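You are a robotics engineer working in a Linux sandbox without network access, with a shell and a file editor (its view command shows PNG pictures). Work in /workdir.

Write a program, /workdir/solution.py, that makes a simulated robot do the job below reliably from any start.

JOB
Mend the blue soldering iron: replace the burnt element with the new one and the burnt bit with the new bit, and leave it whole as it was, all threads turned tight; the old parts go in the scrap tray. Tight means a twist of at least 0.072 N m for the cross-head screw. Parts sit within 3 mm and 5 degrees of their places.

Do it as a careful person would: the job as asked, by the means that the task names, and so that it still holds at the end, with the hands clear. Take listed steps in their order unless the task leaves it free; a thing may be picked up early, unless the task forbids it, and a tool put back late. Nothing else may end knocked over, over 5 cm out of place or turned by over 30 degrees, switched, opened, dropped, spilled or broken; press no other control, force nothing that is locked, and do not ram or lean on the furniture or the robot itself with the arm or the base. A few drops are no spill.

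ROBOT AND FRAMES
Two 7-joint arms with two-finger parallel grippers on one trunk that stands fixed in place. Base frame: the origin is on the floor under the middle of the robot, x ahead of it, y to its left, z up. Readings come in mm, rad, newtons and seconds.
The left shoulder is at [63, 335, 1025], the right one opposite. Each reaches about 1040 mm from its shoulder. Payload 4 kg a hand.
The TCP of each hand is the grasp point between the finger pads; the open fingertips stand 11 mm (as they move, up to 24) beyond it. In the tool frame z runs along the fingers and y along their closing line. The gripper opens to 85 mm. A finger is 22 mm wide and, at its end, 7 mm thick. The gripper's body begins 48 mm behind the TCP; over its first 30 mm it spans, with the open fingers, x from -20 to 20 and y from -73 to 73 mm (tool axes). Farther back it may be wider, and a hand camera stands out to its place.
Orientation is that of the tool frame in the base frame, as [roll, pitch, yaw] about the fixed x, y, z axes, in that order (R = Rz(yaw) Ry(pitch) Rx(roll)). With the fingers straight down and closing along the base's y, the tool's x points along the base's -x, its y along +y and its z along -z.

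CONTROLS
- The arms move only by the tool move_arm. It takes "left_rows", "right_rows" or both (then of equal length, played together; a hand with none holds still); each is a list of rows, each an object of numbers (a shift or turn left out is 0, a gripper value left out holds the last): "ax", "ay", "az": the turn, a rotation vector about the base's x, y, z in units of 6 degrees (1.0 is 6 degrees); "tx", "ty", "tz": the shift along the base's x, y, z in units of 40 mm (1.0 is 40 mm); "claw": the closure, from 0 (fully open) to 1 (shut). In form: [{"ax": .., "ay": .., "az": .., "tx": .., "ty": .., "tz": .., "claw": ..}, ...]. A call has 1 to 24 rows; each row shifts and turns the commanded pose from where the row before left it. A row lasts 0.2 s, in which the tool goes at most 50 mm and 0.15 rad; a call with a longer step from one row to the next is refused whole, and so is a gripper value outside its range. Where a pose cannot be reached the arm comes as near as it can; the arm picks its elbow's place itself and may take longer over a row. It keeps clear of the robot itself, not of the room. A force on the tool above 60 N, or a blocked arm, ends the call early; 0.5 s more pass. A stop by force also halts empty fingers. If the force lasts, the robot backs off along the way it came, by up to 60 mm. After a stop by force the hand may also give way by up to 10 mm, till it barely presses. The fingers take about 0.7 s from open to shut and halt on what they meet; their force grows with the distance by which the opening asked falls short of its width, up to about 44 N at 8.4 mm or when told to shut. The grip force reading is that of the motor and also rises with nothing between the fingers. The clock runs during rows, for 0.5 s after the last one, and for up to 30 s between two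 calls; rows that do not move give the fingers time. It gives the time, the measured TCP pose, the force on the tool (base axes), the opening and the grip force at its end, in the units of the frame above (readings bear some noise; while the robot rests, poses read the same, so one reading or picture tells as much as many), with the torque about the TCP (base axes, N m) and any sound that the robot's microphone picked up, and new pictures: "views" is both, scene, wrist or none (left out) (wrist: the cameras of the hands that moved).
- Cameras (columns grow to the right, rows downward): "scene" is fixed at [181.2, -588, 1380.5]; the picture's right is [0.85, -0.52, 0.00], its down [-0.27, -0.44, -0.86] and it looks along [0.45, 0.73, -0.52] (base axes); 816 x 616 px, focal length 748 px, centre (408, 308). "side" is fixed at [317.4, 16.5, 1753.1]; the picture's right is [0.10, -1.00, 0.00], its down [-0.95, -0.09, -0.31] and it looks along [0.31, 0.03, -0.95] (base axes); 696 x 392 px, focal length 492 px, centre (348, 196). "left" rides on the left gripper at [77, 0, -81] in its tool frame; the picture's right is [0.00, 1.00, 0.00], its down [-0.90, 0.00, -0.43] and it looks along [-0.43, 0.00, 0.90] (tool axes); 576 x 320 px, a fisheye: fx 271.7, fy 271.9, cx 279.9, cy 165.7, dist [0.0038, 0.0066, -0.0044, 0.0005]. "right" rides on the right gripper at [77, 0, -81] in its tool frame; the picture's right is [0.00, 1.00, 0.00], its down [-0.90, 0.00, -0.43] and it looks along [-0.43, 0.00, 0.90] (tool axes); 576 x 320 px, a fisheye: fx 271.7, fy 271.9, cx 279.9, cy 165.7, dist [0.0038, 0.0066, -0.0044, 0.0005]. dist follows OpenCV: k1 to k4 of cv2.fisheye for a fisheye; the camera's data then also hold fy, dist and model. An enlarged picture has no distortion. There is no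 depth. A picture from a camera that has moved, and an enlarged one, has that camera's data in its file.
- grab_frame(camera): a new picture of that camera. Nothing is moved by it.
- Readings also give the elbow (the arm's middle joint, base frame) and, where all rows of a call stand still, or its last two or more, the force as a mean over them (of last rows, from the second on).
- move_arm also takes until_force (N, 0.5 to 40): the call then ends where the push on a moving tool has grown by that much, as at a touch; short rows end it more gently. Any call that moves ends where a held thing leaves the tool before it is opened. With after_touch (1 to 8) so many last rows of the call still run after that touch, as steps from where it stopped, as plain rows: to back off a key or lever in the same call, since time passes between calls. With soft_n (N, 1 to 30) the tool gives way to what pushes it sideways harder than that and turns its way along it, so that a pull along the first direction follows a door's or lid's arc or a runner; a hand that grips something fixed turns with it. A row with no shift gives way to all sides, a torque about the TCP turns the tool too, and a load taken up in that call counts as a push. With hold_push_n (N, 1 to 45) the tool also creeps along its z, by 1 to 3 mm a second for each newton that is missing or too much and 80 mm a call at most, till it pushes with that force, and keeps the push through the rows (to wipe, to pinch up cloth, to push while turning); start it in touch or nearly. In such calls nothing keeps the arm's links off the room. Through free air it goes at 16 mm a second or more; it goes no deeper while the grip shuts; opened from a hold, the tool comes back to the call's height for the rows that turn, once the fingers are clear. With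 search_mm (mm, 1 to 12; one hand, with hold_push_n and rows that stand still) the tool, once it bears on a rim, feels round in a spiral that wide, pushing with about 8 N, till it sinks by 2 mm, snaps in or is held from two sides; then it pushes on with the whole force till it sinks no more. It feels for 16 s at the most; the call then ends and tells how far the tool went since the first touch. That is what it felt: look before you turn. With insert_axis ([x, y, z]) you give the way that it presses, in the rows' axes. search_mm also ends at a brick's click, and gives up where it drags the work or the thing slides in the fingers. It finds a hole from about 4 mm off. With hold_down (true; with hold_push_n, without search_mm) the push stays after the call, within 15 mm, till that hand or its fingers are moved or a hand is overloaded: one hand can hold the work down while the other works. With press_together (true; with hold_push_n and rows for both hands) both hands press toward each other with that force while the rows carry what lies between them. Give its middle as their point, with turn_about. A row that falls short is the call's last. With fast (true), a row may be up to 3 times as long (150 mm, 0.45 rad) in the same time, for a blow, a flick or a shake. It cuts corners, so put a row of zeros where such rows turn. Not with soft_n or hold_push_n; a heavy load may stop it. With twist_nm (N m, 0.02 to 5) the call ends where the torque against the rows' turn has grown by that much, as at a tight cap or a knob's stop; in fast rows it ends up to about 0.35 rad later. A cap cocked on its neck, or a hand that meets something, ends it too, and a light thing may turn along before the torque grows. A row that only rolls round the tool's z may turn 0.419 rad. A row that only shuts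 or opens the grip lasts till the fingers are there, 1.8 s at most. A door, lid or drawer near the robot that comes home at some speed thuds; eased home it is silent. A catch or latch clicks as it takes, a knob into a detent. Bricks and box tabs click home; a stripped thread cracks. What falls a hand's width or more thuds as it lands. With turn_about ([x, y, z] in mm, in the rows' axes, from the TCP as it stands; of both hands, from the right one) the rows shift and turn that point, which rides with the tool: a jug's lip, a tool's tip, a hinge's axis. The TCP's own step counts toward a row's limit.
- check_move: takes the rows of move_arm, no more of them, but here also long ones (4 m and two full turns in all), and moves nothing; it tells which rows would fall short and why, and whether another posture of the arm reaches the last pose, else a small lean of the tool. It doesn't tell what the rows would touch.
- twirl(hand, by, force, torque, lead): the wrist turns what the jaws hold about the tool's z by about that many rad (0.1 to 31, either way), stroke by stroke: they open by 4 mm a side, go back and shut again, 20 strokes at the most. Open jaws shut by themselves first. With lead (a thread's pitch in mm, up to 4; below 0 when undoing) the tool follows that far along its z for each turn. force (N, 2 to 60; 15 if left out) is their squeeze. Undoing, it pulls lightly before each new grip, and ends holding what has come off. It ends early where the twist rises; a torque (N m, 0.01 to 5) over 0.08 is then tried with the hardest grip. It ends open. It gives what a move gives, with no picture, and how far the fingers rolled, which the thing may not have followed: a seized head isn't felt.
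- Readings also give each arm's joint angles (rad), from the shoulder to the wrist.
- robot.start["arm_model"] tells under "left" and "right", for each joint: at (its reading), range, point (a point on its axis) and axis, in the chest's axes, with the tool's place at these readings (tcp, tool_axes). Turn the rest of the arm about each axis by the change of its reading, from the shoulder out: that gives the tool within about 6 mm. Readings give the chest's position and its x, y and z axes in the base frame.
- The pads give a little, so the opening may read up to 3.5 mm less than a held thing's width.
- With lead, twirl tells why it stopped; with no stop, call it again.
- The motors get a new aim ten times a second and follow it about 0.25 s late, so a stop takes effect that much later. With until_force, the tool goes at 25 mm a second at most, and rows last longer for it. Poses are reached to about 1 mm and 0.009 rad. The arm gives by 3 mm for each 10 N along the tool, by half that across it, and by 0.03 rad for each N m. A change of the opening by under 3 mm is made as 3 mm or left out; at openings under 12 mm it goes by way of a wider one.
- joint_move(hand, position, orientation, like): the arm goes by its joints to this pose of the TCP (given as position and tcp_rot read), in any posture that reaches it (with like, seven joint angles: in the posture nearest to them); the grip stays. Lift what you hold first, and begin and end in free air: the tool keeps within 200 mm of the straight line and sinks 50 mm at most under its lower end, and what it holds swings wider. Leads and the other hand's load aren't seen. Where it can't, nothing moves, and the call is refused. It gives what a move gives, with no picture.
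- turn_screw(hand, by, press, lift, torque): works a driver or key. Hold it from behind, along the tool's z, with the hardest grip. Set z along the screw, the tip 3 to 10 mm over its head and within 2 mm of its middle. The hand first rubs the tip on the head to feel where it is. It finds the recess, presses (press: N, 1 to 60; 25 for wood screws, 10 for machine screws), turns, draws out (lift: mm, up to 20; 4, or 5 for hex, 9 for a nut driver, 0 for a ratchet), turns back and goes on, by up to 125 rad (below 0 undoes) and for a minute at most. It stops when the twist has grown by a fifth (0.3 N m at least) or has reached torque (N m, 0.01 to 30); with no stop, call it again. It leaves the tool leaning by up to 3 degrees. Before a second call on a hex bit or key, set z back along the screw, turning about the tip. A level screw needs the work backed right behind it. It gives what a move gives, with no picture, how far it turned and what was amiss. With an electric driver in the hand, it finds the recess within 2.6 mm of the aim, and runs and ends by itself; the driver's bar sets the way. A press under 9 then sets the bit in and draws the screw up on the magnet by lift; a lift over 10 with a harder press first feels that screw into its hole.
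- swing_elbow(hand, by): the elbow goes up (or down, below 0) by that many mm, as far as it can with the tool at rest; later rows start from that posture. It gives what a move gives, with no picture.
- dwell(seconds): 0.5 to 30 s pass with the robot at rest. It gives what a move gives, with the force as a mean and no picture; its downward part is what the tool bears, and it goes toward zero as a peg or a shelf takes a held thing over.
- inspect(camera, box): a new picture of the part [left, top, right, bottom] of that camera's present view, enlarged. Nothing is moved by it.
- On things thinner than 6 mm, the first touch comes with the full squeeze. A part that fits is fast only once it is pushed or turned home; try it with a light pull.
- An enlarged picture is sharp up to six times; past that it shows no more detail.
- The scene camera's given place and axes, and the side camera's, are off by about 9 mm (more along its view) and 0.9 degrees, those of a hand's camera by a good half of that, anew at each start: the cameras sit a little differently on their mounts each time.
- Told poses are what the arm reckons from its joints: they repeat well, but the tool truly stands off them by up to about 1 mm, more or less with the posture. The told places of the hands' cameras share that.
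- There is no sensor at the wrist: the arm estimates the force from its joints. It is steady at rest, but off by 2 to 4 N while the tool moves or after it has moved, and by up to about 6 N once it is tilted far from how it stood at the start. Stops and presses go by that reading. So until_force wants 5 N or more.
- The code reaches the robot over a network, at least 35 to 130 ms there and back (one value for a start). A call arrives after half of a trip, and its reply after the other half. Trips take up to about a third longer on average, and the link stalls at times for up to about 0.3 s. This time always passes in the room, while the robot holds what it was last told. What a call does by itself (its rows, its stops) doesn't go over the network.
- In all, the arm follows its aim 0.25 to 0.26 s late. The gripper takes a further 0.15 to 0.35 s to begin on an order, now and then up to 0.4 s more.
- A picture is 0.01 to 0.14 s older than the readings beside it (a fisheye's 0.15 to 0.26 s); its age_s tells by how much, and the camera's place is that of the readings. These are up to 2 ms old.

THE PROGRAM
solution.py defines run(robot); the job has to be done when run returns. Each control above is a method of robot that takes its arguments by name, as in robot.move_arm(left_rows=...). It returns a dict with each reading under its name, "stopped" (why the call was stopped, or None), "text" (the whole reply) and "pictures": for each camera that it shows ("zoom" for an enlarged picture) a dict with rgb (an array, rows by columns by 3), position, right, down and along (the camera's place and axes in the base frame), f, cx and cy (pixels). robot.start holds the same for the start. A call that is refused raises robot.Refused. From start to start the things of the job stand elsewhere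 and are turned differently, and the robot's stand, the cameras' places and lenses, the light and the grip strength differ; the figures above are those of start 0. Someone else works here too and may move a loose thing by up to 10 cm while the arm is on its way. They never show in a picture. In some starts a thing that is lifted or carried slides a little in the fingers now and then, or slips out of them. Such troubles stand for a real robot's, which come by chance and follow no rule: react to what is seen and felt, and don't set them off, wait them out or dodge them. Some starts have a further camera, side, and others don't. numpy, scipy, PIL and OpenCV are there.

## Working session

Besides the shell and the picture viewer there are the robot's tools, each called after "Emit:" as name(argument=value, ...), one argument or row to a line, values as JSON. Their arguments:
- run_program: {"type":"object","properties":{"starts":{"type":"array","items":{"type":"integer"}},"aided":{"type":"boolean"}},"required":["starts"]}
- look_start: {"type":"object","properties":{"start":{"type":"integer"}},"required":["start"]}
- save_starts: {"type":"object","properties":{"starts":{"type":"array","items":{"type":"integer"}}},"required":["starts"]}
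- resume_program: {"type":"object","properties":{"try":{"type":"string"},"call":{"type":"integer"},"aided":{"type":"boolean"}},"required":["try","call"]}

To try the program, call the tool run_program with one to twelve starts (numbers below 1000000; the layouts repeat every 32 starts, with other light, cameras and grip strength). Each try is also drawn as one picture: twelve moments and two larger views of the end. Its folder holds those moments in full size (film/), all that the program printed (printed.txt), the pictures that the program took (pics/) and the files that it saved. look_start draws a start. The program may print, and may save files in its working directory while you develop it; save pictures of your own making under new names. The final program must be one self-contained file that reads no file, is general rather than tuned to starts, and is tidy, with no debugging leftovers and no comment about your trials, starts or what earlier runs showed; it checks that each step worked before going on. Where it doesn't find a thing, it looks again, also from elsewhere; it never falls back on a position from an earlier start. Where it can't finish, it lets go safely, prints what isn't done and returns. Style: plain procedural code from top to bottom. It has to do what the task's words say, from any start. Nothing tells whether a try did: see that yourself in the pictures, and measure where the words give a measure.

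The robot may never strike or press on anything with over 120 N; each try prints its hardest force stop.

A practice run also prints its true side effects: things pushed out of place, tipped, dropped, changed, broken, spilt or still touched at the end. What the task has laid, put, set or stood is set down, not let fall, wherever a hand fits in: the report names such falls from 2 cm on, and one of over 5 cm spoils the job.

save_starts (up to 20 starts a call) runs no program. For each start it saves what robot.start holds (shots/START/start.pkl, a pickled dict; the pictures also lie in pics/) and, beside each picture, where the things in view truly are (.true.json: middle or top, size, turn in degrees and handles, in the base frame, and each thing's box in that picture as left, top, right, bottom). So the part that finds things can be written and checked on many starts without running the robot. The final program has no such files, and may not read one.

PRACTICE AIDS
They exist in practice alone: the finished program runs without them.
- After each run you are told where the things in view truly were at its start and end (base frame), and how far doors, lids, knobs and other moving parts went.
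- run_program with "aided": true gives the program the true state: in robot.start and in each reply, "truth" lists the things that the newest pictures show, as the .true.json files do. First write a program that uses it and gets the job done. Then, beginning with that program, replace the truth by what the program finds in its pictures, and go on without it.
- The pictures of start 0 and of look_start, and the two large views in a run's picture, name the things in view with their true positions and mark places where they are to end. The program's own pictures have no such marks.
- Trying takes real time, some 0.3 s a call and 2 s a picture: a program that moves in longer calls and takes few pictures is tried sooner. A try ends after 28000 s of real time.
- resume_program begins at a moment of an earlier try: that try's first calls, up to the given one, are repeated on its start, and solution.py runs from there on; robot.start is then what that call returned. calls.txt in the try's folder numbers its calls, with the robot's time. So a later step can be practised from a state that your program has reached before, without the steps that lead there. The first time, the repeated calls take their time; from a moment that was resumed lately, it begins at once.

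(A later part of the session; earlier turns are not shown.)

Emit:
run_program(
  starts=[1033,1034,1035,1036],
)

```text
start 1033: the program ran to its end; ended at 2380 s after 1127 calls; force stops 0; side effects: none; picture: runs/063_start1033/film.png
truly, at the start (base frame, mm): new element middle [467.0, 186.0, 789.0], turned 30.0 degrees; new bit middle [585.0, 279.0, 777.0], turned -87.0 degrees; cross-head screw middle [586.0, 51.0, 882.0], turned -90.0 degrees; cross-head screw middle [586.0, 89.0, 882.0], turned -90.0 degrees; cross-head screw middle [553.0, 70.0, 882.0], turned -90.0 degrees; burnt element middle [575.0, 70.0, 918.0], turned -90.0 degrees; burnt bit middle [575.0, 70.0, 977.0], turned -90.0 degrees; iron scrap top [690.0, -332.0, 744.0], turned -110.0 degrees; cross screwdriver middle [479.0, -90.0, 755.0], turned 77.0 degrees
truly, at the end (base frame, mm): new element middle [575.0, 70.0, 918.0], turned 30.0 degrees; new bit middle [575.0, 70.0, 977.0], turned -90.0 degrees; cross-head screw middle [586.0, 51.0, 882.0], turned 141.0 degrees; cross-head screw middle [586.0, 89.0, 882.0], turned 86.0 degrees; cross-head screw middle [553.0, 70.0, 882.0], turned 54.0 degrees; burnt element middle [687.0, -343.0, 764.0], turned -151.0 degrees; burnt bit middle [698.0, -302.0, 748.0], turned -110.0 degrees; iron scrap top [691.0, -331.0, 744.0], turned -110.0 degrees; spares block middle [582.0, 324.0, 751.0], turned -87.0 degrees
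The iron is mended.

start 1034: the program ran to its end; ended at 2258 s after 1104 calls; force stops 0; side effects: none; picture: runs/063_start1034/film.png
truly, at the start (base frame, mm): new element middle [544.0, 255.0, 789.0], turned -95.0 degrees; new bit middle [669.0, 166.0, 777.0], turned -53.0 degrees; cross-head screw middle [636.0, 39.0, 882.0], turned -90.0 degrees; cross-head screw middle [603.0, 20.0, 882.0], turned -90.0 degrees; burnt element middle [625.0, 20.0, 918.0], turned -90.0 degrees; burnt bit middle [625.0, 20.0, 977.0], turned -90.0 degrees; iron scrap top [650.0, -343.0, 744.0], turned -108.0 degrees
truly, at the end (base frame, mm): new element middle [625.0, 20.0, 918.0], turned -90.0 degrees; new bit middle [624.0, 19.0, 977.0], turned -59.0 degrees; cross-head screw middle [636.0, 1.0, 882.0], turned 109.0 degrees; cross-head screw middle [636.0, 39.0, 882.0], turned 62.0 degrees; cross-head screw middle [603.0, 20.0, 882.0], turned 130.0 degrees; burnt element middle [649.0, -361.0, 764.0], turned -147.0 degrees; burnt bit middle [663.0, -315.0, 748.0], turned -108.0 degrees; iron scrap top [651.0, -342.0, 744.0], turned -108.0 degrees; cross screwdriver middle [462.0, -214.0, 755.0], turned 95.0 degrees
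The iron is mended.

start 1035: the program ran to its end; ended at 2282 s after 1139 calls; force stops 0; side effects: none; picture: runs/063_start1035/film.png
truly, at the start (base frame, mm): new element middle [475.0, 339.0, 789.0], turned 180.0 degrees; new bit middle [555.0, 137.0, 777.0], turned -97.0 degrees; cross-head screw middle [586.0, 39.0, 882.0], turned -90.0 degrees; cross-head screw middle [553.0, 20.0, 882.0], turned -90.0 degrees; burnt element middle [575.0, 20.0, 918.0], turned -90.0 degrees; burnt bit middle [575.0, 20.0, 977.0], turned -90.0 degrees; iron scrap top [608.0, -371.0, 744.0], turned -96.0 degrees; cross screwdriver middle [455.0, -132.0, 755.0], turned 79.0 degrees
truly, at the end (base frame, mm): new element middle [575.0, 20.0, 918.0], turned -150.0 degrees; new bit middle [576.0, 20.0, 977.0], turned -85.0 degrees; cross-head screw middle [586.0, 1.0, 882.0], turned 120.0 degrees; cross-head screw middle [586.0, 39.0, 882.0], turned 93.0 degrees; cross-head screw middle [553.0, 20.0, 882.0], turned 70.0 degrees; burnt element middle [608.0, -385.0, 764.0], turned -138.0 degrees; burnt bit middle [613.0, -341.0, 748.0], turned 82.0 degrees; iron scrap top [610.0, -370.0, 744.0], turned -97.0 degrees; scrap tray middle [610.0, -370.0, 752.0], turned -97.0 degrees
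The iron is mended.

start 1036: the program ran to its end; ended at 2438 s after 1177 calls; force stops 0; side effects: none; picture: runs/063_start1036/film.png
truly, at the start (base frame, mm): new element middle [528.0, 156.0, 789.0], turned 128.0 degrees; new bit middle [654.0, 182.0, 777.0], turned -81.0 degrees; cross-head screw middle [636.0, 51.0, 882.0], turned -90.0 degrees; cross-head screw middle [636.0, 89.0, 882.0], turned -90.0 degrees; cross-head screw middle [603.0, 70.0, 882.0], turned -90.0 degrees; burnt element middle [625.0, 70.0, 918.0], turned -90.0 degrees; burnt bit middle [625.0, 70.0, 977.0], turned -90.0 degrees; iron scrap top [690.0, -310.0, 744.0], turned -95.0 degrees; spares block middle [647.0, 226.0, 751.0], turned -81.0 degrees
truly, at the end (base frame, mm): new element middle [625.0, 70.0, 918.0], turned 150.0 degrees; new bit middle [625.0, 70.0, 977.0], turned -84.0 degrees; cross-head screw middle [636.0, 51.0, 882.0], turned 89.0 degrees; cross-head screw middle [636.0, 89.0, 882.0], turned -14.0 degrees; cross-head screw middle [603.0, 70.0, 882.0], turned 55.0 degrees; burnt element middle [689.0, -328.0, 764.0], turned -138.0 degrees; burnt bit middle [693.0, -277.0, 748.0], turned 84.0 degrees; iron scrap top [690.0, -311.0, 744.0], turned -95.0 degrees
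The iron is mended.
```

```bash
cd /workdir; grep -n "pickle\|open(" solution.py | cut -c1-80
```

```text
1410:def set_in_the_open(hand, spot, tilt):
1432:def lay_in_the_open(name):
1451:            set_in_the_open(hand, spot, min(tilt, 62))
1459:            lay_in_the_open(name)
1464:            lay_in_the_open(name)
1821:                lay_in_the_open(name)
1878:            set_in_the_open(hand, (0, 0, 20), 0)
```

```bash
cd /workdir && grep -H "=== END" runs/*/log.txt | sed 's#runs/##; s#/log.txt:=== END##' | tail -70
```

```text
027_start0 call 59 t 159.6 real 230
027_start1 call 394 t 840.2 real 1122
027_start3 call 892 t 1876.7 real 2412
027_start5 call 552 t 1150.2 real 1592
028_start0 call 1283 t 2515.8 real 3967
028_start1 call 1128 t 2319.0 real 3628
028_start2 call 871 t 1810.3 real 2764
028_start5 call 1494 t 2695.0 real 4677
029_start0 call 1551 t 2666.9 real 4056
029_start17 call 776 t 1583.2 real 2035
029_start27 call 1156 t 2291.4 real 2837
029_start6 call 565 t 1131.9 real 1433
030_start11 call 763 t 1786.8 real 2241
030_start30 call 866 t 1818.6 real 2171
030_start38 call 1142 t 2207.8 real 2856
030_start48 call 1194 t 2378.7 real 3048
031_start21 call 1321 t 2841.8 real 3217
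031_start28 call 1562 t 3424.5 real 4517
031_start4 call 1151 t 2252.2 real 2588
031_start9 call 1830 t 4093.5 real 4536
032_start13 call 4246 t 8710.4 real 8701
032_start26 call 4580 t 9931.1 real 9919
033_start13 call 871 t 1940.0 real 1833
033_start18 call 1336 t 2983.2 real 2884
033_start26 call 1062 t 2268.6 real 2253
033_start7 call 1003 t 2386.3 real 2409
034_start16 call 1219 t 2820.0 real 2578
034_start27 call 1858 t 3932.7 real 3910
034_start3 call 1541 t 3210.3 real 3308
034_start5 call 1628 t 3207.3 real 3462
050_start1001 call 586 t 1164.6 real 1374
050_start1002 call 1953 t 4245.8 real 3968
050_start1006 call 603 t 1226.7 real 1452
050_start1008 call 582 t 1146.9 real 1380
052_start1011 call 579 t 1192.8 real 1164
053_start1010 call 1145 t 2352.3 real 2913
053_start1011 call 1193 t 2452.5 real 3002
053_start25 call 1239 t 2569.1 real 3331
053_start30 call 1131 t 2354.5 real 2947
```

Emit:
run_program(
  starts=[1037],
)

```text
start 1037: the program ran to its end; ended at 2450 s after 1199 calls; force stops 0; side effects: none; picture: runs/064_start1037/film.png
truly, at the start (base frame, mm): new element middle [450.0, 312.0, 789.0], turned -77.0 degrees; new bit middle [652.0, 306.0, 777.0], turned -95.0 degrees; cross-head screw middle [586.0, 139.0, 882.0], turned -90.0 degrees; cross-head screw middle [553.0, 120.0, 882.0], turned -90.0 degrees; burnt element middle [575.0, 120.0, 918.0], turned -90.0 degrees; burnt bit middle [575.0, 120.0, 977.0], turned -90.0 degrees; iron scrap top [702.0, -274.0, 744.0], turned -80.0 degrees
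truly, at the end (base frame, mm): new element middle [575.0, 120.0, 918.0], turned -90.0 degrees; new bit middle [575.0, 120.0, 977.0], turned -79.0 degrees; cross-head screw middle [586.0, 101.0, 882.0], turned 72.0 degrees; cross-head screw middle [586.0, 139.0, 882.0], turned 69.0 degrees; cross-head screw middle [553.0, 120.0, 882.0], turned 10.0 degrees; burnt element middle [700.0, -255.0, 764.0], turned -114.0 degrees; burnt bit middle [707.0, -297.0, 748.0], turned -81.0 degrees; iron scrap top [703.0, -273.0, 744.0], turned -80.0 degrees
The iron is mended.
```

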